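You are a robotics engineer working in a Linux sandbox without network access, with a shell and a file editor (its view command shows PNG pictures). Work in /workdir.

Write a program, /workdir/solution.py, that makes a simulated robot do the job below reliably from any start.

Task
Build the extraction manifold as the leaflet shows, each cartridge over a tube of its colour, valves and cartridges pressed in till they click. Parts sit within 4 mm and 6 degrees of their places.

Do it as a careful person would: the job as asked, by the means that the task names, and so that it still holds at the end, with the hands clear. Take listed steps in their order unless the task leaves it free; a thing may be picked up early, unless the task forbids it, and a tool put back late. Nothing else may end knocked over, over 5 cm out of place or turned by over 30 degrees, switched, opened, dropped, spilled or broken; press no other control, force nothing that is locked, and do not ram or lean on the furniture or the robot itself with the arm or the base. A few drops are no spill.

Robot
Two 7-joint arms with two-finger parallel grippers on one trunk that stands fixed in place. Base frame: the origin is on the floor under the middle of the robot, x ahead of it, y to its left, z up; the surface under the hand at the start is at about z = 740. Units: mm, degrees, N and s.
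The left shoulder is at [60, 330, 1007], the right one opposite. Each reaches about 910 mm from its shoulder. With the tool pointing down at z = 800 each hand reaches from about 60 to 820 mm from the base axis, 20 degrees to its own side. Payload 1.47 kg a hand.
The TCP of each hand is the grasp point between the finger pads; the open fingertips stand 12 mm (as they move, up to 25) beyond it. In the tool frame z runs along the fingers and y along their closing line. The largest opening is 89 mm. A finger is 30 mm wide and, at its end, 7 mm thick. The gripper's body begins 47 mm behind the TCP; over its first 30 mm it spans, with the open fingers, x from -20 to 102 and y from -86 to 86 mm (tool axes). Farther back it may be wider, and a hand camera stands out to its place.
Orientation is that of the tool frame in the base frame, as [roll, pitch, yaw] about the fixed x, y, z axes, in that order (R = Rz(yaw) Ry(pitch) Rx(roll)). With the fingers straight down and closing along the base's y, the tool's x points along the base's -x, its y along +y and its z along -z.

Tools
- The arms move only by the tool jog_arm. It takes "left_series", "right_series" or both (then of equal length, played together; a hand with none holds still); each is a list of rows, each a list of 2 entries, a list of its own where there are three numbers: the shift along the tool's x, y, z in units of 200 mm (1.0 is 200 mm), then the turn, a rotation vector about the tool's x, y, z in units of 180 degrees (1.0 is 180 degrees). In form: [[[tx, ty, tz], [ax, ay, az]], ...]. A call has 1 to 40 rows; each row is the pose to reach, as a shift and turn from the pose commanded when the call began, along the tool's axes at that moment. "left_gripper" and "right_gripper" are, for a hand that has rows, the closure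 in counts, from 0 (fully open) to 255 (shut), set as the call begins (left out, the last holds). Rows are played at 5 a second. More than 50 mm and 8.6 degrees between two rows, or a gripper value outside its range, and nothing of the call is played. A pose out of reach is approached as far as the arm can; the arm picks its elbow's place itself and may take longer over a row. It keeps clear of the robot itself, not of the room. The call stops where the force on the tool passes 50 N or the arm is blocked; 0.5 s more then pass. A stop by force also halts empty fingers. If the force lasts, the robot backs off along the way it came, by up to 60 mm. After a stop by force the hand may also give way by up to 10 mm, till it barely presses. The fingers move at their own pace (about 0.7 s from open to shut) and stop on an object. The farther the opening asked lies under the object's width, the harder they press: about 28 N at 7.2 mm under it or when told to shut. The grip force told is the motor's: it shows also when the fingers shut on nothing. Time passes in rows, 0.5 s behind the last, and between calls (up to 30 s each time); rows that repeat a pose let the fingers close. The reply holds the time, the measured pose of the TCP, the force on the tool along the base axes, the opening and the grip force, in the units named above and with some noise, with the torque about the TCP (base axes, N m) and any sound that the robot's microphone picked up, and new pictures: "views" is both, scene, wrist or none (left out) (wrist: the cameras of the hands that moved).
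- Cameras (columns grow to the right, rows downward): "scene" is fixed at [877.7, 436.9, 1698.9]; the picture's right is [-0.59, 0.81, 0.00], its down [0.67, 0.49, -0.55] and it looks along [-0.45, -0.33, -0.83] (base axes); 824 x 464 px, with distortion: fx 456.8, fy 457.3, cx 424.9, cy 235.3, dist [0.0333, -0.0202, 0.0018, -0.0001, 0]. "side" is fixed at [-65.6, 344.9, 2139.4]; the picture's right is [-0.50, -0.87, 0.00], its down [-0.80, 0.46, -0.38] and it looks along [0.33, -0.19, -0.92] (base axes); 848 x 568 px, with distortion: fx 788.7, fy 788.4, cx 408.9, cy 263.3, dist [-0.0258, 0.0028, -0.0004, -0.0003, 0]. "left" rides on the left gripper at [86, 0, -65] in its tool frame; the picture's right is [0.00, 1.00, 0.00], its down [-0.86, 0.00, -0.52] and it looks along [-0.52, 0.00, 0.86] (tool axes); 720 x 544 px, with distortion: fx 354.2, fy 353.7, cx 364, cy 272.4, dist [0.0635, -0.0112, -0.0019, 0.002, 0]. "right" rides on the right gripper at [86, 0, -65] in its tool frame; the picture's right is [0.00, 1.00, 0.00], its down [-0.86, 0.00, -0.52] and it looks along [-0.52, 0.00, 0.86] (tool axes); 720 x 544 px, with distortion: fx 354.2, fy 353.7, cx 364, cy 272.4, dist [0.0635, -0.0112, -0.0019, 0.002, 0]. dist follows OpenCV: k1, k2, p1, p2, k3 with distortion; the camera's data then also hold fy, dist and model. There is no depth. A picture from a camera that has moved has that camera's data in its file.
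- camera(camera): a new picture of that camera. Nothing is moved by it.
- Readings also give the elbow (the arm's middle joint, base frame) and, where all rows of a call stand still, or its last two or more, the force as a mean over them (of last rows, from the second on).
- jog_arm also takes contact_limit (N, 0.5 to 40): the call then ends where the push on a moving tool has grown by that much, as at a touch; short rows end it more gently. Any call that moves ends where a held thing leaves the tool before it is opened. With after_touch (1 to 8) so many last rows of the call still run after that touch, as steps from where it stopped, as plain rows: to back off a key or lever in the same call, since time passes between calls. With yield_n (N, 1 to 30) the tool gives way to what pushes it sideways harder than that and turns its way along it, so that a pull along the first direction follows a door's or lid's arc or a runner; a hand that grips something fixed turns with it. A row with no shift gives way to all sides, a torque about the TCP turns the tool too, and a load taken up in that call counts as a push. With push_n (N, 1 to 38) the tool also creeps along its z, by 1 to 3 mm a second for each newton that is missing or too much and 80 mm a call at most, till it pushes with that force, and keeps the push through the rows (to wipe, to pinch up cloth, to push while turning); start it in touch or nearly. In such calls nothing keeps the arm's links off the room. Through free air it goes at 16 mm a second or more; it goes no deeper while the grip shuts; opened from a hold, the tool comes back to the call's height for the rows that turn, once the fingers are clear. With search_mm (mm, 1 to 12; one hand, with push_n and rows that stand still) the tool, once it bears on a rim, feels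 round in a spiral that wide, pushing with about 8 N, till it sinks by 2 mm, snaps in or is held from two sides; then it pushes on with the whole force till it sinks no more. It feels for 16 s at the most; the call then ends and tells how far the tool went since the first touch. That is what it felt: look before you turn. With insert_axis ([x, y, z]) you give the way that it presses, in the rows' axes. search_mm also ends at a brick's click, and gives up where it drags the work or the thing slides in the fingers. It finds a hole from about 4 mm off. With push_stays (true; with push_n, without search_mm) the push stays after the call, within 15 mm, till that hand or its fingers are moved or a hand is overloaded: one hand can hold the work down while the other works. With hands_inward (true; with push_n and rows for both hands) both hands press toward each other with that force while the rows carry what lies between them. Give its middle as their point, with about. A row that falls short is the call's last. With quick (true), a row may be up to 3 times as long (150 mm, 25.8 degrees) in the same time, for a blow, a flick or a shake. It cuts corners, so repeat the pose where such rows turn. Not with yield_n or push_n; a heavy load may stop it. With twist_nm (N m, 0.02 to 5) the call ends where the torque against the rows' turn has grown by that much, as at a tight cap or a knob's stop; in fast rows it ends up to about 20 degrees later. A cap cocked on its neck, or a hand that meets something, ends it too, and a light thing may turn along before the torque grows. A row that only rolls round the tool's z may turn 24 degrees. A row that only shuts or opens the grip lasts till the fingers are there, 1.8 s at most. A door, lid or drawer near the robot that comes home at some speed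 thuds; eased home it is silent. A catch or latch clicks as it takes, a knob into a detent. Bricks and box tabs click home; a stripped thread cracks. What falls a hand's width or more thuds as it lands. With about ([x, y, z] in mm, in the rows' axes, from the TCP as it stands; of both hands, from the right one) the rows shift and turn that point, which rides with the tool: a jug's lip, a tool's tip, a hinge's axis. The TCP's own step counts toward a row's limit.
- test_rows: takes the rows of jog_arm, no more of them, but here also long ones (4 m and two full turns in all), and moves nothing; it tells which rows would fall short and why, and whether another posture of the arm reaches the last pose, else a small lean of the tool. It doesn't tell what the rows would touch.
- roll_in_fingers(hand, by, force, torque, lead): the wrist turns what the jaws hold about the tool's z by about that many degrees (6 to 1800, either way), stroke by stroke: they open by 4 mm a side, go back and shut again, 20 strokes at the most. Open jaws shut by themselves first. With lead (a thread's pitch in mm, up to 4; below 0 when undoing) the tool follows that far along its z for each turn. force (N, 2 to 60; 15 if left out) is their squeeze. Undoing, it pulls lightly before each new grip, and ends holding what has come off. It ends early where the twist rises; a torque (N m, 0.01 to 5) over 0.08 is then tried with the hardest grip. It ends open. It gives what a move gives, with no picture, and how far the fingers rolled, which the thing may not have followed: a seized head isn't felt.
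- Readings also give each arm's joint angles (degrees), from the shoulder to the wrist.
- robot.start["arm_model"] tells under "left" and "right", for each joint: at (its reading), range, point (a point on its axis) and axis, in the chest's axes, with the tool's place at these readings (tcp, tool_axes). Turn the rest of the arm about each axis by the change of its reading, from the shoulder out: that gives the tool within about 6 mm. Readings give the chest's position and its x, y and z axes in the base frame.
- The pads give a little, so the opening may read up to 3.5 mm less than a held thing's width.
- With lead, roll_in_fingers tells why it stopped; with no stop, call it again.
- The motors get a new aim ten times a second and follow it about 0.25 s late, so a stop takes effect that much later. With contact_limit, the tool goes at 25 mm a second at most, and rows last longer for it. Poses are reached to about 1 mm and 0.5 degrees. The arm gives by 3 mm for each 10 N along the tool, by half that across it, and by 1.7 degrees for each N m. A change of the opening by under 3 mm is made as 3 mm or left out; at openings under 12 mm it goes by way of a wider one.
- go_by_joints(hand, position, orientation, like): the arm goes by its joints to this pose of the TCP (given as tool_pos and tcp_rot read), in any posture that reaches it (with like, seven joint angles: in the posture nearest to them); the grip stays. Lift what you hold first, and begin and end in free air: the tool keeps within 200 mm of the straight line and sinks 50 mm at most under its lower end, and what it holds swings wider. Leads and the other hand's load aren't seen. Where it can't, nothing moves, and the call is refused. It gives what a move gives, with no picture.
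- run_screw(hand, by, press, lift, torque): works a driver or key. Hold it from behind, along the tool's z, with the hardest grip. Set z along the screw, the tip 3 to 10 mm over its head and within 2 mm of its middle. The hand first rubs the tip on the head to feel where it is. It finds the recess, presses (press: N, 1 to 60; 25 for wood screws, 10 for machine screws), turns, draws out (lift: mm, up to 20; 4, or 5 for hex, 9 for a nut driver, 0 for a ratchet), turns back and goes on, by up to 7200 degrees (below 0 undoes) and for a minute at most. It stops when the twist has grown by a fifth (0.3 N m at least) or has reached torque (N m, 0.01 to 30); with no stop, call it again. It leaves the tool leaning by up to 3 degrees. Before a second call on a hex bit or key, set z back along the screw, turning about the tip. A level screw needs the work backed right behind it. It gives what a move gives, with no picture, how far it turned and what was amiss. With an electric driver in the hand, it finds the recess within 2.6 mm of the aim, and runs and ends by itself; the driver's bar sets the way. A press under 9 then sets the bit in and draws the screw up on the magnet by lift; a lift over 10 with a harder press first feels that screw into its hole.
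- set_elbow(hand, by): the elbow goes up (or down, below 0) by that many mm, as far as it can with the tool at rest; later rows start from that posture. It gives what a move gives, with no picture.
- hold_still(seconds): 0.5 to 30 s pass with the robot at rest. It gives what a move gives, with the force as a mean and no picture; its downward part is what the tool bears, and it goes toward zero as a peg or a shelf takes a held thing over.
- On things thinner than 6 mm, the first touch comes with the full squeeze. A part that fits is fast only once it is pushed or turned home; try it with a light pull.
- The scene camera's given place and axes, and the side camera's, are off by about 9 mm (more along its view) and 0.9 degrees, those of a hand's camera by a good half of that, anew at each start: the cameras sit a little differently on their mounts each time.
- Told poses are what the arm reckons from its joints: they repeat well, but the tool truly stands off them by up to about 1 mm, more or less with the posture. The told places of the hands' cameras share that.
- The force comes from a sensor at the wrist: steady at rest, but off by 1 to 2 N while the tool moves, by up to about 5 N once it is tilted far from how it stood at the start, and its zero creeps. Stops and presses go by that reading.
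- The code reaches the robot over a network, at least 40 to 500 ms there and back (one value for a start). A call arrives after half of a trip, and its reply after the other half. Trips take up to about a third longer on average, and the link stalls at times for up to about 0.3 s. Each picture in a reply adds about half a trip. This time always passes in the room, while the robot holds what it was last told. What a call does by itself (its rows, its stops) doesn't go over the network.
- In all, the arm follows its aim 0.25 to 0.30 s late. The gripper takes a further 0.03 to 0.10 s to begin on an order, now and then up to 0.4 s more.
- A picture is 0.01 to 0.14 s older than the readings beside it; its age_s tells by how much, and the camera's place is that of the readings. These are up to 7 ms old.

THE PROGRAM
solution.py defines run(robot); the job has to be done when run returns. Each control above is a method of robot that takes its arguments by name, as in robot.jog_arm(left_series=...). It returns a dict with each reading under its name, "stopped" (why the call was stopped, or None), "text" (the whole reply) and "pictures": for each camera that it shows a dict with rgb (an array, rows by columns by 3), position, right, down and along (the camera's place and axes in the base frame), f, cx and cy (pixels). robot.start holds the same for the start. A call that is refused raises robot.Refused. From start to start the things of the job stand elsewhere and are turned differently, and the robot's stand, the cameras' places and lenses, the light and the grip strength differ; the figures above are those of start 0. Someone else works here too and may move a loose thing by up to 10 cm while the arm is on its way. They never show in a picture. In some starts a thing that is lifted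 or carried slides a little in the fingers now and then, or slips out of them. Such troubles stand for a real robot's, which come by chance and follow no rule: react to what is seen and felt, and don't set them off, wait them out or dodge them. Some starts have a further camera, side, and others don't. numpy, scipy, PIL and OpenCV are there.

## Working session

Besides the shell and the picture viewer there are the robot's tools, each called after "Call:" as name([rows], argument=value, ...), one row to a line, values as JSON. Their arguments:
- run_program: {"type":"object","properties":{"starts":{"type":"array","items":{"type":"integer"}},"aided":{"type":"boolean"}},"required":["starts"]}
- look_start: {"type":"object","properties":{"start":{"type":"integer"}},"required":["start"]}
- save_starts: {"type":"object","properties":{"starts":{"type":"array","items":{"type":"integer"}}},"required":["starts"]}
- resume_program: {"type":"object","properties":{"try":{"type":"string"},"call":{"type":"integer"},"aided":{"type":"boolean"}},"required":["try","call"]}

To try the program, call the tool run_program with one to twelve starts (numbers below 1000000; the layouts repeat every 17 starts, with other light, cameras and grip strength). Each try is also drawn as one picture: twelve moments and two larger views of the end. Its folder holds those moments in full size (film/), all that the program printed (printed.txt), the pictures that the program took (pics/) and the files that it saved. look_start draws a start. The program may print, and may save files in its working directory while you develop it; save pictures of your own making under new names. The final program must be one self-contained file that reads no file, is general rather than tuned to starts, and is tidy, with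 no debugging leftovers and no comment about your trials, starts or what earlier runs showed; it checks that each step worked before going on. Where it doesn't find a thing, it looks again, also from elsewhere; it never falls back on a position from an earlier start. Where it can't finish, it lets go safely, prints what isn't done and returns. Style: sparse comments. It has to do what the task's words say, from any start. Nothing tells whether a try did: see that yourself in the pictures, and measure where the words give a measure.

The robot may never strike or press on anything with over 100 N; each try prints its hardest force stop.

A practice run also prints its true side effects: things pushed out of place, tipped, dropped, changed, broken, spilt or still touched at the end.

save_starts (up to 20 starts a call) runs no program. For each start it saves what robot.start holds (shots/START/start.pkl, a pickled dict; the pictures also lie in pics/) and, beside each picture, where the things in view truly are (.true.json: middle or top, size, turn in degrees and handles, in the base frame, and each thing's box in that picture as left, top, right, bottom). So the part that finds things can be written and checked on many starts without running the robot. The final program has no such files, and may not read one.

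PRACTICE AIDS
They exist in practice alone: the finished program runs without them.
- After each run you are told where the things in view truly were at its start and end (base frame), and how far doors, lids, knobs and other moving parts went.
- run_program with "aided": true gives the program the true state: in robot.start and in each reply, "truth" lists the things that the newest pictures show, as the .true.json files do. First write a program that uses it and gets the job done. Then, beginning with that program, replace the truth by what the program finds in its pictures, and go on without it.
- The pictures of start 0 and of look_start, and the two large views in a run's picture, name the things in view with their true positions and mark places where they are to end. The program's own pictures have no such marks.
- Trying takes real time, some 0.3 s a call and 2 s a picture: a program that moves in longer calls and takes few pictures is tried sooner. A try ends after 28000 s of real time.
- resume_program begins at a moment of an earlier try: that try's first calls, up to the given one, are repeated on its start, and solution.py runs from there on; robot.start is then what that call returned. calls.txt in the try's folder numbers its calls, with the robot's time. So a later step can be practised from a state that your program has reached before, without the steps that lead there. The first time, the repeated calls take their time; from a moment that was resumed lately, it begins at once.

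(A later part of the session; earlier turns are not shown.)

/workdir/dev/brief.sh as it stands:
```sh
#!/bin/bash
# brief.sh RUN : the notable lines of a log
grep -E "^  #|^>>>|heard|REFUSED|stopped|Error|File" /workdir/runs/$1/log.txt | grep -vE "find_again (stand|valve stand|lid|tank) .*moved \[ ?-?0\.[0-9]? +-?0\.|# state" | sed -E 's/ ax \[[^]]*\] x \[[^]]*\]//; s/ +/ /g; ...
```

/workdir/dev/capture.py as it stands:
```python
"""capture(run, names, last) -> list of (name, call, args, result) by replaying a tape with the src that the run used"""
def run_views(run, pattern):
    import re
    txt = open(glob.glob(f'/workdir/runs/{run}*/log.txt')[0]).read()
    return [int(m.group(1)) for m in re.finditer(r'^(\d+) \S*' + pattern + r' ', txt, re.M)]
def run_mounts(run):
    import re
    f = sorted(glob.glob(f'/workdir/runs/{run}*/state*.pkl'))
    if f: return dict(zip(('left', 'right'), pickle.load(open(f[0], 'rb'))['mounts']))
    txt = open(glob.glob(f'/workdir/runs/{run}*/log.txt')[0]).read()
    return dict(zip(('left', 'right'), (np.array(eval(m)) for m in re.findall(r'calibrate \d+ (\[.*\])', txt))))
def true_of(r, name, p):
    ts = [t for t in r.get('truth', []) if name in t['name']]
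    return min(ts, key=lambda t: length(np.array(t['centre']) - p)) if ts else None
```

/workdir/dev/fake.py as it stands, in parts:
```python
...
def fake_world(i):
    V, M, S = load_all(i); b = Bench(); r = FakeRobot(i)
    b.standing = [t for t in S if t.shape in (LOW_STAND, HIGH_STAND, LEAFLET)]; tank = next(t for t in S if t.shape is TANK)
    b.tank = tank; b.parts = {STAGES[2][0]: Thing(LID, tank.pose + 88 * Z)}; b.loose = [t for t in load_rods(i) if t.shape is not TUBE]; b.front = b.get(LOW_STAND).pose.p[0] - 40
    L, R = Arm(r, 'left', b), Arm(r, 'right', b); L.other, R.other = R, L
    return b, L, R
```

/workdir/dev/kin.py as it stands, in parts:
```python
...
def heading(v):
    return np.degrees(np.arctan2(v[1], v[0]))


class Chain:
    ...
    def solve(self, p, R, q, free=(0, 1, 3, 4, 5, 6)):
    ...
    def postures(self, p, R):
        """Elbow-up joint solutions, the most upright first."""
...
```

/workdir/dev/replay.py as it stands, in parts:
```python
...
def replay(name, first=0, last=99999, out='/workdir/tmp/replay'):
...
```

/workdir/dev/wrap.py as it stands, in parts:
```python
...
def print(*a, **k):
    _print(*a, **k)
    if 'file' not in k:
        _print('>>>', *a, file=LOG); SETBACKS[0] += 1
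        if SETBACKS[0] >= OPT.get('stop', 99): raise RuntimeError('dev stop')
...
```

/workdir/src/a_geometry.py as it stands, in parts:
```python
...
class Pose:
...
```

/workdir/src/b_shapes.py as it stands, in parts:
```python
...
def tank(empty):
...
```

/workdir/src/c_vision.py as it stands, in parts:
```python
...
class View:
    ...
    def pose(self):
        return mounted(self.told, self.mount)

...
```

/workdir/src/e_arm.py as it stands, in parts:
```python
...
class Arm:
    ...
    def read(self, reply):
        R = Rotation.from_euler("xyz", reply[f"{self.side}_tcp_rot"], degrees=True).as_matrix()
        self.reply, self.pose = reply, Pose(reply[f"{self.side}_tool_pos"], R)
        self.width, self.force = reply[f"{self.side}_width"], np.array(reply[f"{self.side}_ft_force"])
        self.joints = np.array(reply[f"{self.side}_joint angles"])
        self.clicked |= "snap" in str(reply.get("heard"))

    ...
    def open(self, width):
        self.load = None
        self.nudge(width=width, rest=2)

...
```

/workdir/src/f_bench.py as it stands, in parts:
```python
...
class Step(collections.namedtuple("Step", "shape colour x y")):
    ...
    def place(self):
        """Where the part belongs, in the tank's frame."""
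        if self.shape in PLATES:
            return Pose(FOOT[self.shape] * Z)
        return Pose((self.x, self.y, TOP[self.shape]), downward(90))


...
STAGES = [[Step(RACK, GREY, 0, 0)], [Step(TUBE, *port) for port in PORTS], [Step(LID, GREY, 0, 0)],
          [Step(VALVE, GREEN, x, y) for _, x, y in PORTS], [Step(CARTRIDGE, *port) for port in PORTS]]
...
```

```bash
cd /workdir && dev/brief.sh 030_start45 220 | sed -n '/put =*lid/,$p' | head -24; echo; grep -n "Setback" runs/030_start43/log.txt; awk '$1>=985 && $1<=1075 || /^  #|^>>>/ && p {print; p=1} $1>1075 && $1<2000{exit}' runs/030_start43/log.txt | grep -v "survey>overview" | sed -E 's/ +/ /g' | cut -c1-260 | sed -n '14,80p'
```

```text
put ====================lid [564.1 289.1 858.1] yaw -90.5 TRUE err [-0.9 0.1 0.1] yaw -91.0 tilt 0 sup 0.00/0.0
grasp_for valve right final True open 32 yaw -180 lean 0 room 10.0
inspect_rod valve [ 536.2 -171.6 748.4] TRUE err [-0.8 0.4 0.4] yaw 125.0 tilt 90 sup 0.85/188
grasp_for valve right final True open 32 yaw -180 lean 0 room 10.0
>>> Setback: the right hand did not get hold of the valve
survey valve stand[335, 10]0.97 stand[585, 60]0.98 stand[445, 10]0.90 leaflet[679, 370]0.84 blue cartridge[287, -237]0.93 valve[496, -232]0.90 red cartridge[339, 328]0.90 red cartridge[409, 308]0.90 blue cartridge[393, -
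grasp_for valve right final True open 34 yaw -180 lean 0 room 10.0
inspect_rod valve [ 511.3 -221.8 745. ] TRUE err [-0.7 0.2 -0. ] yaw -67.0 tilt 90 sup 0.86/198
grasp_for valve right final True open 34 yaw 180 lean 0 room 10.0
measure_offered valve [ 454.4 -185.2 934.5] TRUE err [-0.6 0.8 0.5] yaw 119.0 tilt 46 sup 0.67/168 shift [ 0.6 -0.2 -0.9] roll -112 tilt [ 0.4 -0.7]
>>> Setback: the tank is out of reach
survey valve stand[335, 10]0.96 stand[585, 60]0.96 stand[445, 10]0.83 leaflet[679, 370]0.77 blue cartridge[287, -237]0.93 red cartridge[339, 329]0.91 yellow cartridge[519, 142]0.88 blue cartridge[393, -159]0.88 valve[275
>>> Setback: the tank is out of reach
survey valve stand[334, 10]0.96 stand[585, 60]0.97 stand[444, 10]0.82 leaflet[679, 370]0.78 blue cartridge[287, -237]0.92 valve[275, -72]0.91 blue cartridge[393, -159]0.89 yellow cartridge[519, 141]0.89 valve[396, 371]0.
>>> Setback: the tank is out of reach
survey valve stand[334, 10]0.96 stand[585, 60]0.96 stand[445, 10]0.86 leaflet[679, 371]0.76 blue cartridge[287, -237]0.91 blue cartridge[393, -159]0.90 red cartridge[409, 308]0.89 valve[275, -73]0.88 valve[396, 371]0.88 
>>> Setback: the tank is out of reach
survey valve stand[335, 10]0.95 stand[585, 60]0.94 stand[445, 10]0.81 leaflet[679, 371]0.74 blue cartridge[393, -159]0.90 blue cartridge[287, -237]0.90 red cartridge[409, 308]0.89 valve[396, 371]0.86 red cartridge[338, 3
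>>> Setback: the tank is out of reach
>>> Not done: the valve is not put in
>>> Not done: the valve is not put in
>>> Not done: the valve is not put in
>>> Not done: the valve is not put in
 File "solution.py", line 1930, in run

444:>>> Setback: the left hand did not get hold of the valve
881:>>> Setback: the right hand does not hold the yellow cartridge as it should
1156:>>> Setback: the right hand does not hold the yellow cartridge as it should
1255:>>> Setback: the right hand fell short of its aim
1285:>>> Setback: the right hand fell short of its aim
1315:>>> Setback: the right hand fell short of its aim
1345:>>> Setback: the right hand fell short of its aim
1375:>>> Setback: the right hand fell short of its aim
1405:>>> Setback: the right hand fell short of its aim
998 plug_in>press>bear l [371. 265.8 971. ] F [-1.6 0.1 20.2] w 19.1 stops so far: 1, the hardest at 50 N
999 plug_in>press>bear l [370.8 265.7 971.1] F [-1.5 0.7 11.5] w 19.1 stops so far: 1, the hardest at 50 N
1000 plug_in>press>bear l [370.3 265.8 971.3] F [-1. 0.4 5.8] w 19.1 stops so far: 1, the hardest at 50 N
 # press height -2.2 click True goal [369.5 266. 973.5]
1001 plug_in>let_go>open l [370.1 265.8 971.3] F [0.3 0.2 0.1] w 26.0 stops so far: 1, the hardest at 50 N
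1002 plug_in>let_go>rise l [ 369.9 265.9 1009.5] F [ 0.5 0.1 -0.1] w 26.0 stops so far: 1, the hardest at 50 N
 # put ====================yellow cartridge [369.3 267.9 922. ] ax [-0.0, 0.0, -1.0] x [0.2, -0.98, -0.0] sup 0.00/0.0
 # state 1002
 # grasp_for blue cartridge right final True open 32 yaw -180 lean 0 room 10.0
1003 inspect_rod>views_of>park>travel l [ 330. 540.3 1089.6] F [0.5 0. 0.2] w 26.0 stops so far: 1, the hardest at 50 N
1004 fetch>inspect_rod>views_of>travel r [224. 57.9 926.5] F [-0.1 -0.8 0.5] w 38.9 stops so far: 1, the hardest at 50 N
1005 fetch>inspect_rod>views_of>look r [224.6 58.6 926.9] F [-0.3 -1.1 0.3] w 88.8 PIC stops so far: 1, the hardest at 50 N
1006 fetch>inspect_rod>views_of>travel REFUSED it found no way there; nothing moved
1007 inspect_rod>views_of>travel>glide r [217.2 129.8 922.4] F [-0.4 -0.8 0.4] w 88.8 stops so far: 1, the hardest at 50 N
1008 inspect_rod>views_of>travel>glide r [210.8 164.5 914.1] F [-0.6 -1. 0.4] w 88.8 stops so far: 1, the hardest at 50 N
1009 inspect_rod>views_of>travel>jog r [210.8 164.5 914.2] F [-0.6 -0.8 0.3] w 88.8 stops so far: 1, the hardest at 50 N
>>> Setback: the right hand fell short of its aim
1010 recover>open l [ 330.1 539.6 1090.1] F [0.1 0.3 0.2] w 31.9 stops so far: 1, the hardest at 50 N
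1011 recover>open r [210.8 164.5 914.2] F [-0.5 -0.7 0.2] w 88.8 stops so far: 1, the hardest at 50 N
 # find_again lid [373.5 243.9 857.5] yaw -168.6 TRUE err [-0.5 0.9 -0.5] yaw 11.0 tilt 0 sup 0.95/304 moved [-0.6 -0.6 -0.5]
 # survey valve stand[335, -40]0.97 stand[554, -39]0.94 stand[445, -39]0.87 leaflet[699, 304]0.86 blue cartridge[204, 98]0.97
 # grasp_for blue cartridge right final True open 32 yaw -180 lean 0 room 10.0
1030 fetch>inspect_rod>views_of>travel r [223.8 58. 926.2] F [-0.3 -1.2 0.7] w 88.8 stops so far: 1, the hardest at 50 N
1031 fetch>inspect_rod>views_of>look r [224.3 58.1 926.7] F [-0.4 -1.1 0.4] w 88.8 PIC stops so far: 1, the hardest at 50 N
1032 fetch>inspect_rod>views_of>travel REFUSED it found no way there; nothing moved
1033 inspect_rod>views_of>travel>glide r [216.9 130.3 922.9] F [-0.6 -1.3 0.5] w 88.8 stops so far: 1, the hardest at 50 N
1034 inspect_rod>views_of>travel>glide r [210.9 166. 913.5] F [-0.5 -0.8 0.7] w 88.8 stops so far: 1, the hardest at 50 N
1035 inspect_rod>views_of>travel>jog r [210.9 166. 913.6] F [-0.5 -0.7 0.5] w 88.8 stops so far: 1, the hardest at 50 N
>>> Setback: the right hand fell short of its aim
1036 recover>open l [ 330.5 540. 1090.1] F [ 0.1 0.6 -0.1] w 88.4 stops so far: 1, the hardest at 50 N
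1037 recover>open r [211. 166. 913.5] F [-0.5 -0.8 0.5] w 88.8 stops so far: 1, the hardest at 50 N
 # find_again lid [373.8 243.7 857.6] yaw -168.6 TRUE err [-0.2 0.7 -0.4] yaw 11.0 tilt 0 sup 0.99/264 moved [ 0.3 -0.1 0.1]
 # survey valve stand[335, -40]0.98 stand[555, -39]0.91 stand[445, -40]0.79 leaflet[699, 303]0.84 blue cartridge[204, 98]0.97
 # grasp_for blue cartridge right final True open 32 yaw -180 lean 0 room 10.0
1056 fetch>inspect_rod>views_of>travel r [224. 58.2 927.2] F [-0.4 -1.1 0.6] w 88.8 stops so far: 1, the hardest at 50 N
1057 fetch>inspect_rod>views_of>look r [224.5 58.3 927.5] F [-0.5 -1. 0.4] w 88.8 PIC stops so far: 1, the hardest at 50 N
1058 fetch>inspect_rod>views_of>travel REFUSED it found no way there; nothing moved
1059 inspect_rod>views_of>travel>glide r [217.3 129.8 922.4] F [-0.6 -0.9 0.8] w 88.8 stops so far: 1, the hardest at 50 N
1060 inspect_rod>views_of>travel>glide r [211.2 166. 914.2] F [-0.4 -0.7 0.6] w 88.8 stops so far: 1, the hardest at 50 N
1061 inspect_rod>views_of>travel>jog r [211.2 166. 914.2] F [-0.4 -0.9 0.6] w 88.8 stops so far: 1, the hardest at 50 N
>>> Setback: the right hand fell short of its aim
1062 recover>open l [ 330.5 539.8 1090. ] F [0.2 0.2 0.1] w 88.4 stops so far: 1, the hardest at 50 N
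1063 recover>open r [211.2 166. 914.2] F [-0.4 -0.5 0.6] w 88.8 stops so far: 1, the hardest at 50 N
```

```bash
cd /workdir && show(){ sed -n "$2,$3p" runs/$1/log.txt | grep -v "survey>overview" | sed -E 's/ +/ /g; s/stops so far[^N]*N//' | cut -c1-${4:-230}; }; show 030_start43 430 446; echo ......; show 030_start43 862 884;  echo ......; show 030_start43 1138 1157; echo; n=$(grep -n "did not get hold" runs/030_start45/log.txt | cut -d: -f1); show 030_start45 $((n-12)) $n; grep -A3 "^1006 \|^1007 " runs/030_start43/calls.txt | head; grep -h "REFUSED" runs/030*/log.txt | cut -d' ' -f2- | sort | uniq -c
```

```text
339 pick>descend>feel>jog r [ 251.4 -168.6 791.8] F [0. 0. 0.1] w 34.4 
340 pick>descend>feel>jog r [ 251.3 -169.5 766.8] F [-0.2 0. 0. ] w 34.4 
341 fetch>pick>grip r [ 250.9 -169.9 766.3] F [-0.1 -0.4 -0.1] w 11.5  stopped in row 1 (right hand): the force on the tool passed its limit 
342 fetch>pick>rise r [ 249.9 -170.1 910.9] F [-0.1 0.2 0.2] w 11.5 
343 fetch>hand_over>travel r [ 554.7 -250.1 940.3] F [ 0.4 -0.5 -0.2] w 11.5 
344 fetch>hand_over>travel l [ 558.3 -175.3 986.6] F [0.3 0.4 0.1] w 18.5 
345 fetch>hand_over>look l [ 558.2 -175.3 986.8] F [ 0.1 0.2 -0.1] w 88.0 PIC 
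346 fetch>hand_over>travel l [ 558. -175.5 987.2] F [ 0. 0.1 -0.2] w 88.0 
347 fetch>hand_over>look l [ 558.1 -175.5 987.5] F [ 0. 0.3 -0.3] w 88.0 PIC 
 # measure_offered valve [ 560.3 -236.7 931.3] ax [0.01, -0.63, -0.78] x [0.05, 0.78, -0.62] TRUE err [ 5.3 -3.7 -14.7] yaw 177.0 tilt 43 sup 0.52/104 shift [ 9.5 -1.9 10.8] roll -177 tilt [-6.3 -0.7]
348 fetch>hand_over>travel l [ 559.1 -191.1 994.4] F [-0.2 0. -0.1] w 88.0 
349 fetch>hand_over>jog l [ 559.1 -204.5 976.5] F [-0.2 0.4 0.1] w 35.9 
350 fetch>hand_over>feel>jog l [ 560.3 -218.3 960. ] F [-0.4 2.1 1.4] w 35.9 
351 fetch>hand_over>grip l [ 557. -219.7 960.6] F [-5.5 4.5 3. ] w 24.4 
>>> Setback: the left hand did not get hold of the valve
352 recover>open l [ 558.4 -218.7 960. ] F [-2.4 3.3 2.7] w 31.5 
353 recover l [ 558.8 -181.6 1005.4] F [ 0. 0.3 -0.1] w 30.9 
......
683 inspect_rod>views_of>park>travel l [ 330.8 539.7 1089.5] F [-0.1 0. -0.1] w 26.5 
684 fetch>inspect_rod>views_of>travel r [ 439.4 -223. 928.2] F [-0.2 -0.8 -0.2] w 38.9 
685 fetch>inspect_rod>views_of>look r [ 439.2 -222.8 928.2] F [-0.3 -0.8 -0.3] w 88.8 PIC 
686 fetch>inspect_rod>views_of>travel r [ 558.4 -188.3 911.6] F [-0.4 -0.6 0.5] w 88.8 
687 fetch>inspect_rod>views_of>look r [ 558.4 -188.4 911.7] F [-0.3 -0.6 0.4] w 88.8 PIC 
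 # inspect_rod yellow cartridge [ 479.8 -209.6 748.5] ax [0.87, 0.49, -0.02] x [0.02, 0.01, 1.0] sup 0.88/278
 # grasp_for yellow cartridge right final True open 26 yaw -180 lean 0 room 7.5
688 fetch>pick>travel r [ 489.2 -204.2 909.6] F [-0.2 -0.6 0.1] w 88.8 
689 fetch>pick>jog r [ 489.2 -204.3 876.1] F [-0.3 -0.4 0.2] w 25.6 
690 pick>descend>feel>jog r [ 490.2 -204.2 791.8] F [-0.2 -0.4 0.3] w 25.6 
691 pick>descend>feel>jog r [ 488.7 -204.3 766.4] F [-0.3 -0.5 0.2] w 25.6 
692 fetch>pick>grip r [ 488.7 -204.3 766.3] F [-0.5 -0.5 0.5] w 15.5 
693 fetch>pick>rise r [ 488.7 -204.3 911.4] F [-0.2 -0.5 0.3] w 15.5 
694 fetch>hand_over>travel r [ 454. -290.2 939.5] F [ 0.2 -1.2 0. ] w 15.1 
695 fetch>hand_over>travel l [ 454.6 -205.5 999.9] F [-0.3 0. -0.1] w 26.5 
696 fetch>hand_over>look l [ 454.4 -206.2 999.9] F [0. 0. 0.1] w 88.8 PIC 
697 fetch>hand_over>travel l [ 454.1 -205.6 1000.3] F [-0.4 -0.4 -0.3] w 88.8 
698 fetch>hand_over>look l [ 454.1 -205.6 1000.2] F [-0.2 -0.3 -0.4] w 88.8 PIC 
 # measure_offered yellow cartridge [ 453.1 -272.6 924.9] ax [0.01, -0.68, -0.73] x [-0.0, -0.73, 0.68] sup 0.17/161 shift [-4.7 1.2 8.3] roll -0 tilt [-2. -0.7]
>>> Setback: the right hand does not hold the yellow cartridge as it should
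699 recover>open l [ 454.1 -205.6 1000.3] F [-0.1 -0.4 -0.4] w 88.8 
700 recover l [ 454.4 -162.7 1043.1] F [0.2 0.1 0. ] w 88.8 
701 recover r [ 453.6 -332.7 982. ] F [-0.2 -0.8 0.1] w 15.1 
......
911 fetch>inspect_rod>views_of>look r [ 389. -203.5 931. ] F [-0.4 -0.8 0.1] w 88.0 PIC 
912 fetch>inspect_rod>views_of>travel r [ 374.6 -234.3 931.5] F [-0.5 -0.3 0.2] w 88.0 
913 fetch>inspect_rod>views_of>look r [ 374.4 -234.3 931.2] F [-0.5 -0.4 0.2] w 88.0 PIC 
 # find_again valve stand [334.6 -40.5 740.5] yaw 90.0 sup 0.86/233 moved [ 0.5 -1.4 0.2]
 # inspect_rod yellow cartridge [ 369.3 -215.1 748.7] ax [0.75, -0.66, -0.03] x [0.02, -0.02, 1.0] sup 0.93/277
 # grasp_for yellow cartridge right final True open 32 yaw -180 lean 0 room 10.0
914 fetch>pick>travel r [ 377.2 -221.9 908.5] F [-0.4 -0.8 0.4] w 88.0 
915 fetch>pick>jog r [ 378. -223.4 877.6] F [-0.3 -0.5 0.3] w 31.9 
916 pick>descend>feel>jog r [ 377.2 -221.7 791.1] F [-0.3 -0.7 0.3] w 31.9 
917 pick>descend>feel>jog r [ 377.3 -222. 766.4] F [-0.2 -0.6 0.5] w 31.9 
918 fetch>pick>grip r [ 377.3 -222. 766.4] F [-0.5 -0.7 0.5] w 15.1 
919 fetch>pick>rise r [ 376.1 -222. 910.6] F [-0.2 -0.6 0.1] w 14.7 
920 fetch>hand_over>travel r [ 395. -250.2 940.5] F [-0.3 -1.3 0.4] w 16.0 
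921 fetch>hand_over>travel l [ 395.8 -165.9 1001.7] F [ 0.1 0.1 -0.2] w 26.0 
922 fetch>hand_over>look l [ 395.8 -165.9 1001.8] F [ 0. 0.1 -0.3] w 88.8 PIC 
923 fetch>hand_over>travel l [ 394.8 -165.8 1001.4] F [-0.3 -0.1 -0.2] w 88.8 
924 fetch>hand_over>look l [ 395.7 -165.9 1001.9] F [ 0.1 0.1 -0.5] w 88.8 PIC 
 # measure_offered yellow cartridge [ 397.1 -244.4 929.3] ax [-0.02, -0.78, -0.63] x [-0.0, -0.63, 0.78] sup 0.14/139 shift [ 0.7 -2.6 14.7] roll -0 tilt [6. 0.9]
>>> Setback: the right hand does not hold the yellow cartridge as it should
925 recover>open l [ 395.7 -165.9 1001.9] F [ 0. 0. -0.4] w 88.8 

216 inspect_rod>views_of>park>travel l [ 329.2 540. 1089.8] F [ 0.3 0.7 -0.1] w 44.5 
217 fetch>inspect_rod>views_of>travel r [ 495.5 -183.6 927.3] F [0.8 2.5 0.4] w 88.8 
218 fetch>inspect_rod>views_of>look r [ 495.6 -183.8 927.5] F [0.7 2.5 0.5] w 88.8 PIC 
219 fetch>inspect_rod>views_of>travel r [ 613.3 -143.9 910.8] F [0.8 0.9 0.4] w 88.8 
220 fetch>inspect_rod>views_of>look r [ 613.2 -144. 911.1] F [0.6 0.8 0.4] w 88.8 PIC 
 # inspect_rod valve [ 536.2 -171.6 748.4] ax [0.82, 0.57, 0.0] x [0.4, -0.58, 0.71] TRUE err [-0.8 0.4 0.4] yaw 125.0 tilt 90 sup 0.85/188
 # grasp_for valve right final True open 32 yaw -180 lean 0 room 10.0
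221 fetch>pick>travel r [ 545.9 -163.9 909. ] F [0.6 0.6 0.5] w 88.8 
222 fetch>pick>jog r [ 546.5 -164.2 876.4] F [1. 1.1 0.5] w 32.0 
223 pick>descend>feel>jog r [ 546.4 -163.9 791.8] F [0.7 1. 0.5] w 32.0 
224 pick>descend>feel>jog r [ 546.3 -163.8 766.9] F [1.1 1.2 0.5] w 32.0 
225 fetch>pick>grip r [ 545.9 -164. 766.8] F [1. 1.1 0.7] w 0.0 
>>> Setback: the right hand did not get hold of the valve
1006 2061.2 s jog_arm
1007 2062.6 s jog_arm
1008 2063.8 s jog_arm
1009 2067.1 s go_by_joints
1010 2072.9 s go_by_joints
      6 fetch>hand_over>travel REFUSED it found no way there; nothing moved
     10 fetch>inspect_rod>views_of>travel REFUSED it found no way there; nothing moved
      5 survey>overview>travel REFUSED it found no way there; nothing moved
```

```bash
cd /workdir && cat dev/fake.py; cat > tmp/b5.py <<'E'
exec(open('/workdir/dev/replay.py').read()); exec(open('/workdir/dev/fake.py').read())
b,L,R=fake_world(11); print(L.chain.limits.T, L.chain.points, L.chain.axes,sep='\n')
for st in STAGES[3]:
    p=b.tank.pose@st.place()@Pose(-15*Z)
    print(p.p,heading(p.R[:,0]))
    for q in L.chain.postures(p): print('   ',q, L.chain.solve(p+125*Z,q))
E
python3 tmp/b5.py
```

```text
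class FakeRobot:
    class Refused(Exception): pass
    def __init__(s, i): s.start = pickle.load(open(f'/workdir/shots/{i}/start.pkl', 'rb'))
def fake_world(i):
    V, M, S = load_all(i); b = Bench(); r = FakeRobot(i)
    b.standing = [t for t in S if t.shape in (LOW_STAND, HIGH_STAND, LEAFLET)]; tank = next(t for t in S if t.shape is TANK)
    b.tank = tank; b.parts = {STAGES[2][0]: Thing(LID, tank.pose + 88 * Z)}; b.loose = [t for t in load_rods(i) if t.shape is not TUBE]; b.front = b.get(LOW_STAND).pose.p[0] - 40
    L, R = Arm(r, 'left', b), Arm(r, 'right', b); L.other, R.other = R, L
    return b, L, R
[[-175. -116. -175.   -3. -175.  -95. -175.]
 [ 175.  118.  175.  181.  175.  178.  175.]]
[[  59.77  330.12 1007.2 ]
 [  59.77  330.12 1007.2 ]
 [ -19.77  430.89 1270.6 ]
 [  28.93  422.61 1288.4 ]
 [ 367.17  328.15 1288.4 ]
 [ 367.17  328.15 1288.4 ]
 [ 438.88  303.28 1191.4 ]]
[[ 0.    0.   -1.  ]
 [ 0.78  0.62  0.  ]
 [ 0.27 -0.34 -0.9 ]
 [ 0.26  0.93 -0.28]
 [-0.92  0.32  0.21]
 [ 0.33  0.94  0.  ]
 [ 0.   -0.    1.  ]]
[588.45 335.3  907.74] 179.61932285651181
    [ 44.25  21.37 -50.   108.25  18.91  59.08 165.87] None
[588.15 289.3  907.7 ] 179.61932285651181
    [ -40.2    21.69   50.    107.91  -19.28   59.26 -162.55] None
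[587.84 243.3  907.65] 179.61932285651181
    [ -13.32   17.11   25.    107.08   -8.52   57.66 -165.12] None
    [ -34.82   22.97   50.    106.54  -20.26   59.87 -157.07] [ -33.49   16.19   50.     92.12  -12.68   77.65 -162.28]
[540.45 335.62 907.77] 179.61932285651181
[540.15 289.62 907.73] 179.61932285651181
[539.84 243.62 907.68] 179.61932285651181
    [ -37.61   10.93   50.    118.35  -10.26   55.05 -162.61] None
```

```bash
cd /workdir && for s in 2 34 37 38 43 44; do echo "== $s"; grep -E "measure_seated (valve|\w+ cart)|straighten>grip|press_top>travel" runs/030_start$s/log.txt | sed -E 's/ ax \[[^]]*\] x \[[^]]*\]//; s/ +/ /g; s/^ # measure_seated //; s/(red|yellow|blue) cartridge \[[^]]*\]//; s/valve \[[^]]*\]//' | awk '/straighten|press_top/{printf "   [%s]\n",$2; next}{print}' | cut -c1-120; done | head -190
```

```text
== 2
valve dz 0.2 lean 0.2 roll -0.2 yaw 93.1 err [-0.7 0.4 0.9] yaw 93.0 tilt 0 sup 0.41/256
valve dz 0.0 lean 0.2 roll 6.3 yaw 99.6 err [-1.4 0.7 0.7] yaw 100.0 tilt 0 sup 0.35/222
valve dz 0.5 lean 0.9 roll -0.4 yaw 93.0 err [-0.7 0.3 1.1] yaw 93.0 tilt 0 sup 0.41/259
valve dz 0.0 lean 0.8 roll 0.3 yaw 93.6 err [-0.5 0.1 0.6] yaw 93.0 tilt 1 sup 0.42/262
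valve dz 0.1 lean 1.3 roll 0.5 yaw 93.9 err [-1.1 1.1 0.5] yaw 93.0 tilt 1 sup 0.52/257
valve dz 0.3 lean 4.2 roll 1.0 yaw 94.3 err [-0.8 0.2 0.5] yaw 94.0 tilt 5 sup 0.39/247
   [audit>straighten>grip]
   [audit>straighten>grip]
valve dz 0.2 lean 0.2 roll -0.3 yaw 93.1 err [-0.6 0.4 0.8] yaw 93.0 tilt 0 sup 0.40/256
valve dz 0.1 lean 0.8 roll 1.3 yaw 94.6 err [-1.2 0.6 0.6] yaw 93.0 tilt 1 sup 0.31/260
valve dz 0.7 lean 1.2 roll -0.5 yaw 92.9 err [-0.6 0.2 1.1] yaw 93.0 tilt 0 sup 0.39/259
valve dz 0.0 lean 0.7 roll 0.4 yaw 93.7 err [-0.5 0.2 0.5] yaw 93.0 tilt 1 sup 0.41/262
valve dz 0.2 lean 1.2 roll 0.9 yaw 94.2 err [-1. 1.1 0.5] yaw 93.0 tilt 1 sup 0.53/261
valve dz 0.8 lean 2.0 roll -0.7 yaw 92.6 err [-0.9 0.6 1.1] yaw 93.0 tilt 2 sup 0.41/261
red cartridge dz 0.3 lean 0.5 roll -0.0 yaw 93.3 err [-0.2 0.1 1.4] yaw 3.0 tilt 0 sup 0.67/313
yellow cartridge dz 0.1 lean 0.4 roll -0.0 yaw 93.3  sup 0.72/341
blue cartridge dz 0.3 lean 0.4 roll -0.0 yaw 93.3  sup 0.72/345
red cartridge dz 0.4 lean 0.4 roll -0.0 yaw 93.3  sup 0.52/342
yellow cartridge dz 4.2 lean 1.7 roll 0.0 yaw 93.3  sup 0.66/344
blue cartridge dz 0.9 lean 1.7 roll 0.0 yaw 93.3  sup 0.62/331
   [audit>press_top>travel]
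red cartridge dz 0.4 lean 0.6 roll -0.0 yaw 93.3 err [-0.2 0.2 1.4] yaw 3.0 tilt 0 sup 0.68/313
yellow cartridge dz 0.1 lean 0.6 roll -0.0 yaw 93.3  sup 0.72/343
blue cartridge dz 0.2 lean 0.6 roll -0.0 yaw 93.3  sup 0.72/345
red cartridge dz 0.4 lean 0.5 roll -0.0 yaw 93.3  sup 0.53/342
yellow cartridge dz -0.0 lean 0.9 roll -0.0 yaw 93.3  sup 0.67/343
blue cartridge dz 0.8 lean 1.2 roll 0.0 yaw 93.3  sup 0.60/331
valve dz 0.2 lean 1.0 roll 1.1 yaw 94.4 err [-0.9 0.1 1.8] yaw 93.0 tilt 0 sup 0.44/78
valve dz 3.0 lean 2.0 roll 7.2 yaw 100.6 err [-1.1 0.7 4.6] yaw 94.0 tilt 0 sup 0.18/64
valve dz 0.3 lean 1.0 roll 0.1 yaw 93.5 err [-1.3 -0. 1.7] yaw 93.0 tilt 0 sup 0.27/87
valve dz 0.4 lean 0.9 roll 0.5 yaw 93.8 err [-1. 0. 1.9] yaw 93.0 tilt 0 sup 0.39/162
valve dz 0.9 lean 1.5 roll -0.6 yaw 92.7 err [-0.4 0.1 2.3] yaw 93.0 tilt 0 sup 0.50/156
valve dz 0.9 lean 1.4 roll 1.5 yaw 94.8 err [-1.2 -0.4 1.2] yaw 93.0 tilt 0 sup 0.36/153
== 34
valve dz 1.0 lean 1.0 roll 1.0 yaw -167.5 err [0.4 0.9 1. ] yaw -169.0 tilt 0 sup 0.47/243
valve dz 1.0 lean 0.8 roll 6.3 yaw -162.1 err [1.1 0.5 1.1] yaw -162.0 tilt 0 sup 0.41/258
valve dz 0.4 lean 0.7 roll 3.2 yaw -165.3 err [0.2 0.4 0.6] yaw -168.0 tilt 0 sup 0.48/261
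valve dz 1.4 lean 0.8 roll 3.0 yaw -165.4 err [0.7 0.8 1.5] yaw -169.0 tilt 0 sup 0.41/246
valve dz 1.0 lean 2.4 roll 6.5 yaw -162.0 err [1. 0.9 1.1] yaw -165.0 tilt 2 sup 0.40/246
valve dz 0.6 lean 2.3 roll 3.6 yaw -164.9 err [0.3 0.9 0.9] yaw -166.0 tilt 2 sup 0.49/258
   [audit>straighten>grip]
   [audit>straighten>grip]
   [audit>straighten>grip]
valve dz 0.6 lean 0.1 roll -0.3 yaw -168.7 err [0. 0.7 0.7] yaw -169.0 tilt 0 sup 0.47/243
valve dz 0.8 lean 1.5 roll -0.5 yaw -168.9 err [0.5 0.5 1. ] yaw -168.0 tilt 2 sup 0.47/259
valve dz 0.3 lean 0.2 roll 1.4 yaw -167.0 err [-0.2 0.3 0.5] yaw -168.0 tilt 0 sup 0.49/270
valve dz 0.9 lean 0.2 roll 2.1 yaw -166.3 err [0.3 0.7 1.1] yaw -169.0 tilt 0 sup 0.41/246
valve dz 0.6 lean 1.4 roll 0.3 yaw -168.1 err [-0.3 0.6 0.9] yaw -171.0 tilt 2 sup 0.35/255
valve dz 0.3 lean 1.7 roll 0.3 yaw -168.1 err [-0.2 0.3 0.6] yaw -169.0 tilt 2 sup 0.46/258
red cartridge dz 0.4 lean 0.3 roll 0.0 yaw 11.8  sup 0.59/338
yellow cartridge dz 0.3 lean 0.6 roll 0.0 yaw 11.9  sup 0.68/338
blue cartridge dz 0.2 lean 1.0 roll -0.0 yaw 11.8  sup 0.70/326
red cartridge dz 0.8 lean 0.7 roll -0.0 yaw 11.8 err [-0. 0.2 1.7] yaw -78.0 tilt 0 sup 0.68/315
yellow cartridge dz 0.3 lean 0.5 roll 0.0 yaw 11.9  sup 0.67/340
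blue cartridge dz 0.2 lean 0.9 roll -0.0 yaw 11.8  sup 0.74/315
valve dz 5.2 lean 1.7 roll -5.7 yaw -173.8 err [-0.1 1. 6.5] yaw -170.0 tilt 0 sup 0.31/109
valve dz 3.1 lean 1.9 roll -3.1 yaw -171.3 err [-0.1 1.2 4.2] yaw -168.0 tilt 0 sup 0.18/58
valve dz 3.0 lean 4.6 roll 3.3 yaw -164.8 err [-1.1 2.2 2.9] yaw -168.0 tilt 1 sup 0.39/50
valve dz 5.0 lean 0.5 roll 3.0 yaw -165.1 err [0.1 0.9 5.5] yaw -168.0 tilt 0 sup 0.33/99
valve dz -1.5 lean 0.9 roll 8.2 yaw -159.9 err [-0. 0.4 -0.1] yaw -171.0 tilt 0 sup 0.41/87
valve dz 3.1 lean 1.5 roll -7.3 yaw -175.4 err [0.2 1.5 4.4] yaw -169.0 tilt 0 sup 0.28/73
== 37
valve dz 0.3 lean 0.2 roll 0.8 yaw 17.4 err [0.2 0.3 1.2] yaw 16.0 tilt 0 sup 0.51/262
valve dz 0.2 lean 0.5 roll -6.7 yaw 9.9 err [-0.1 0.3 1. ] yaw 10.0 tilt 0 sup 0.40/266
valve dz 0.3 lean 0.8 roll -0.4 yaw 16.1 err [-0.6 0.4 1.1] yaw 16.0 tilt 1 sup 0.46/264
valve dz 0.3 lean 0.6 roll -0.3 yaw 16.3 err [-0.2 0.2 1. ] yaw 16.0 tilt 1 sup 0.48/264
valve dz 0.7 lean 2.5 roll -0.1 yaw 16.4 err [ 0.3 -0.1 1.3] yaw 17.0 tilt 3 sup 0.55/266
valve dz 0.2 lean 2.3 roll -1.0 yaw 15.6 err [0.1 0. 0.8] yaw 16.0 tilt 2 sup 0.46/267
   [audit>straighten>grip]
valve dz 0.6 lean 0.4 roll -0.1 yaw 16.5 err [0.2 0.3 1.2] yaw 16.0 tilt 0 sup 0.52/262
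valve dz 0.3 lean 1.5 roll -1.0 yaw 15.6 err [-0.4 0.6 0.9] yaw 16.0 tilt 1 sup 0.41/267
valve dz 0.3 lean 0.7 roll -0.3 yaw 16.3 err [0.4 0.5 0.9] yaw 16.0 tilt 1 sup 0.45/264
valve dz 0.4 lean 0.6 roll -0.5 yaw 16.2 err [-0.1 0.2 1. ] yaw 16.0 tilt 1 sup 0.47/264
valve dz 0.7 lean 2.3 roll 0.1 yaw 16.7 err [ 0.3 -0. 1.2] yaw 17.0 tilt 2 sup 0.55/266
valve dz 0.2 lean 2.0 roll -1.1 yaw 15.5 err [0.1 0.1 0.7] yaw 16.0 tilt 2 sup 0.48/267
red cartridge dz 0.4 lean 0.2 roll -0.0 yaw 16.6 err [ 0.1 -0.2 1.3] yaw -59.0 tilt 0 sup 0.66/335
yellow cartridge dz 0.5 lean 0.1 roll -0.0 yaw 16.6  sup 0.65/329
blue cartridge dz 0.2 lean 0.1 roll -0.0 yaw 16.6  sup 0.72/313
red cartridge dz 0.2 lean 0.2 roll 0.0 yaw 16.6  sup 0.70/333
yellow cartridge dz 1.1 lean 0.7 roll 0.0 yaw 16.6  sup 0.66/341
blue cartridge dz 1.6 lean 1.2 roll -0.0 yaw 16.6  sup 0.57/338
valve dz 0.3 lean 0.7 roll -0.8 yaw 15.7 err [0.1 0.5 1.8] yaw 16.0 tilt 0 sup 0.36/78
valve dz -0.6 lean 1.3 roll 11.8 yaw 28.4 err [1.2 1.1 0.9] yaw 16.0 tilt 0 sup 0.12/50
valve dz 0.8 lean 1.3 roll -1.5 yaw 15.0 err [-0.5 0.9 2.3] yaw 16.0 tilt 0 sup 0.43/102
valve dz 1.0 lean 1.0 roll -2.6 yaw 14.0 err [-0.2 0.6 2.5] yaw 15.0 tilt 0 sup 0.32/113
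valve dz 0.7 lean 1.1 roll -0.4 yaw 16.2 err [0.1 0.6 1.2] yaw 17.0 tilt 0 sup 0.35/148
valve dz 0.4 lean 1.4 roll -2.9 yaw 13.7 err [0.1 1.1 0.9] yaw 16.0 tilt 0 sup 0.41/155
== 38
valve dz 0.2 lean 0.5 roll 0.8 yaw 1.2 err [-0.8 -0.2 1.1] yaw 0.0 tilt 0 sup 0.49/263
valve dz 0.4 lean 0.7 roll -7.3 yaw -6.9 err [-0.3 0. 1.3] yaw -7.0 tilt 0 sup 0.42/262
valve dz 0.5 lean 1.0 roll -1.0 yaw -0.6 err [-1. 0.1 1.5] yaw 0.0 tilt 1 sup 0.49/267
valve dz 0.4 lean 1.0 roll -1.1 yaw -0.7 err [-0.5 -0.4 1.3] yaw 0.0 tilt 1 sup 0.48/270
valve dz 0.5 lean 2.1 roll -1.1 yaw -0.8 err [-0.4 -0.4 1.4] yaw 0.0 tilt 2 sup 0.64/265
valve dz 0.5 lean 2.5 roll -0.1 yaw 0.3 err [-0.6 -0.4 1.4] yaw 0.0 tilt 3 sup 0.58/256
   [audit>straighten>grip]
valve dz 0.5 lean 0.7 roll 1.4 yaw 1.8 err [-0.5 -0.4 1.4] yaw 0.0 tilt 0 sup 0.48/263
valve dz 0.5 lean 1.1 roll 0.4 yaw 0.8 err [-0.1 -0.1 1.5] yaw 0.0 tilt 2 sup 0.42/263
valve dz 0.6 lean 1.0 roll -1.1 yaw -0.7 err [-0.8 -0. 1.7] yaw 0.0 tilt 1 sup 0.49/267
valve dz 0.6 lean 1.3 roll 0.8 yaw 1.2 err [-0.1 -0.5 1.6] yaw 0.0 tilt 1 sup 0.48/270
valve dz 0.6 lean 2.1 roll -0.8 yaw -0.5 err [-0.1 -0.5 1.7] yaw 0.0 tilt 2 sup 0.62/265
valve dz 0.6 lean 2.3 roll -0.2 yaw 0.2 err [-0.4 -0.4 1.7] yaw 0.0 tilt 3 sup 0.59/256
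red cartridge dz 0.9 lean 0.1 roll 0.0 yaw 0.3  sup 0.64/314
yellow cartridge dz 0.9 lean 0.2 roll -0.0 yaw 0.3  sup 0.58/348
blue cartridge dz 0.7 lean 0.2 roll -0.0 yaw 0.3  sup 0.62/328
red cartridge dz 1.2 lean 0.4 roll -0.0 yaw 0.3 err [-0.5 0.1 2.4] yaw -75.0 tilt 0 sup 0.70/317
yellow cartridge dz 0.7 lean 0.5 roll -0.0 yaw 0.3  sup 0.68/329
blue cartridge dz 0.6 lean 0.8 roll 0.0 yaw 0.4  sup 0.64/340
valve dz 0.2 lean 0.9 roll -1.6 yaw -1.2 err [-0.7 -0.3 1.6] yaw 0.0 tilt 0 sup 0.43/54
valve dz 4.7 lean 2.2 roll 14.5 yaw 14.9 err [-0.7 -0.3 6.2] yaw 0.0 tilt 0 sup 0.31/123
valve dz -0.2 lean 1.8 roll -4.8 yaw -4.4 err [-0.6 0.3 1.4] yaw 0.0 tilt 0 sup 0.62/81
valve dz 0.5 lean 1.6 roll -3.5 yaw -3.1 err [-0.3 -0.3 1.2] yaw 0.0 tilt 0 sup 0.49/128
valve dz 0.6 lean 1.1 roll -2.3 yaw -1.9 err [-0.4 -0. 2.3] yaw 0.0 tilt 0 sup 0.56/140
valve dz 0.8 lean 0.7 roll -1.0 yaw -0.6 err [-0.5 0.1 2.6] yaw 0.0 tilt 0 sup 0.56/143
== 43
valve dz 0.7 lean 0.5 roll 0.1 yaw -168.5 err [-0.1 0.7 1.4] yaw -169.0 tilt 1 sup 0.46/248
valve dz 0.5 lean 0.6 roll 9.2 yaw -159.3 err [-0.6 0.4 1.1] yaw -160.0 tilt 0 sup 0.50/248
valve dz 0.5 lean 0.8 roll 1.7 yaw -166.9 err [-0.3 0.6 1.1] yaw -167.0 tilt 1 sup 0.48/260
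valve dz 0.8 lean 1.1 roll 0.1 yaw -168.5 err [-0.6 1. 1.5] yaw -169.0 tilt 2 sup 0.50/237
valve dz 0.8 lean 1.8 roll 0.5 yaw -168.1 err [-0.7 1.1 1.4] yaw -169.0 tilt 2 sup 0.44/246
valve dz 0.9 lean 3.4 roll -2.0 yaw -170.5 err [-0.5 0.5 1.4] yaw -169.0 tilt 4 sup 0.53/258
   [audit>straighten>grip]
valve dz 0.6 lean 0.4 roll 0.3 yaw -168.4 err [-0.8 1.3 1.1] yaw -169.0 tilt 1 sup 0.45/249
valve dz 0.4 lean 1.5 roll -0.5 yaw -169.2 err [-0.4 1.3 0.9] yaw -170.0 tilt 2 sup 0.51/256
valve dz 0.6 lean 0.6 roll 2.1 yaw -166.6 err [-0.1 0.4 1. ] yaw -167.0 tilt 1 sup 0.50/260
valve dz 0.7 lean 1.0 roll 0.2 yaw -168.6 err [-0.1 0.6 1.2] yaw -169.0 tilt 1 sup 0.49/237
valve dz 0.8 lean 1.6 roll 0.7 yaw -168.1 err [-0.3 0.8 1.2] yaw -169.0 tilt 2 sup 0.43/246
valve dz 0.8 lean 2.9 roll -1.4 yaw -170.2 err [-0.2 1.3 1.1] yaw -169.0 tilt 4 sup 0.53/258
== 44
valve dz 1.6 lean 0.7 roll -1.2 yaw -50.2 err [ 0.5 -0.2 2.1] yaw -50.0 tilt 0 sup 0.50/259
valve dz 0.2 lean 0.2 roll 6.0 yaw -43.0 err [-0.1 -0.2 0.8] yaw -42.0 tilt 0 sup 0.48/248
valve dz 0.3 lean 0.7 roll -1.5 yaw -50.6 err [-0.2 -0.6 0.9] yaw -49.0 tilt 0 sup 0.46/248
valve dz 0.5 lean 1.3 roll -5.1 yaw -54.1 err [-0.2 0.5 0.7] yaw -49.0 tilt 1 sup 0.42/246
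valve dz 0.5 lean 2.1 roll -1.5 yaw -50.5 err [-0.1 -0.6 0.8] yaw -48.0 tilt 2 sup 0.44/246
valve dz 0.5 lean 2.8 roll -1.1 yaw -50.1 err [-0.2 -0.5 0.9] yaw -50.0 tilt 3 sup 0.50/234
   [audit>straighten>grip]
   [audit>straighten>grip]
valve dz 1.8 lean 1.1 roll -0.2 yaw -49.0 err [ 0.2 -0.3 2.2] yaw -50.0 tilt 0 sup 0.52/259
valve dz 0.5 lean 1.0 roll -1.3 yaw -50.1 err [0.5 0.1 1. ] yaw -48.0 tilt 1 sup 0.51/248
valve dz 0.4 lean 0.6 roll -1.5 yaw -50.3 err [ 0.7 -0.3 1. ] yaw -49.0 tilt 0 sup 0.46/248
valve dz 0.6 lean 1.3 roll -1.6 yaw -50.4 err [0.2 0.2 0.8] yaw -44.0 tilt 1 sup 0.41/256
valve dz 0.7 lean 1.5 roll -0.4 yaw -49.2 err [-0.1 0.4 1. ] yaw -48.0 tilt 2 sup 0.45/246
valve dz 0.5 lean 2.2 roll -1.3 yaw -50.1 err [-0.1 -0.3 0.9] yaw -50.0 tilt 3 sup 0.49/234
red cartridge dz 0.3 lean 0.4 roll 0.0 yaw 131.2 err [0.4 0. 0.9] yaw 55.0 tilt 0 sup 0.70/320
yellow cartridge dz 0.8 lean 0.4 roll -0.0 yaw 131.2  sup 0.61/341
blue cartridge dz 0.6 lean 0.2 roll -0.0 yaw 131.2  sup 0.63/337
red cartridge dz 0.6 lean 0.3 roll 0.0 yaw 131.2  sup 0.73/313
yellow cartridge dz 0.7 lean 0.3 roll -0.0 yaw 131.2  sup 0.67/311
blue cartridge dz 0.3 lean 0.9 roll -0.0 yaw 131.2  sup 0.68/324
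valve dz 3.7 lean 1.3 roll 8.0 yaw -40.9 err [ 1. -0.6 4.9] yaw -50.0 tilt 0 sup 0.26/103
valve dz 1.5 lean 0.6 roll 1.6 yaw -47.2 err [0.4 0. 2.8] yaw -48.0 tilt 0 sup 0.36/118
valve dz 3.5 lean 0.6 roll -2.8 yaw -51.6 err [ 0.7 -0.3 4. ] yaw -49.0 tilt 0 sup 0.30/108
valve dz -0.9 lean 1.4 roll -5.4 yaw -54.2 err [-0.1 0.2 -0.9] yaw -45.0 tilt 0 sup 0.43/93
valve dz 0.8 lean 0.5 roll -1.6 yaw -50.5 err [ 0.2 -0.4 2. ] yaw -48.0 tilt 0 sup 0.51/74
valve dz 4.5 lean 0.8 roll 9.4 yaw -39.4 err [ 0.7 -0.2 5.9] yaw -50.0 tilt 1 sup 0.36/94
```

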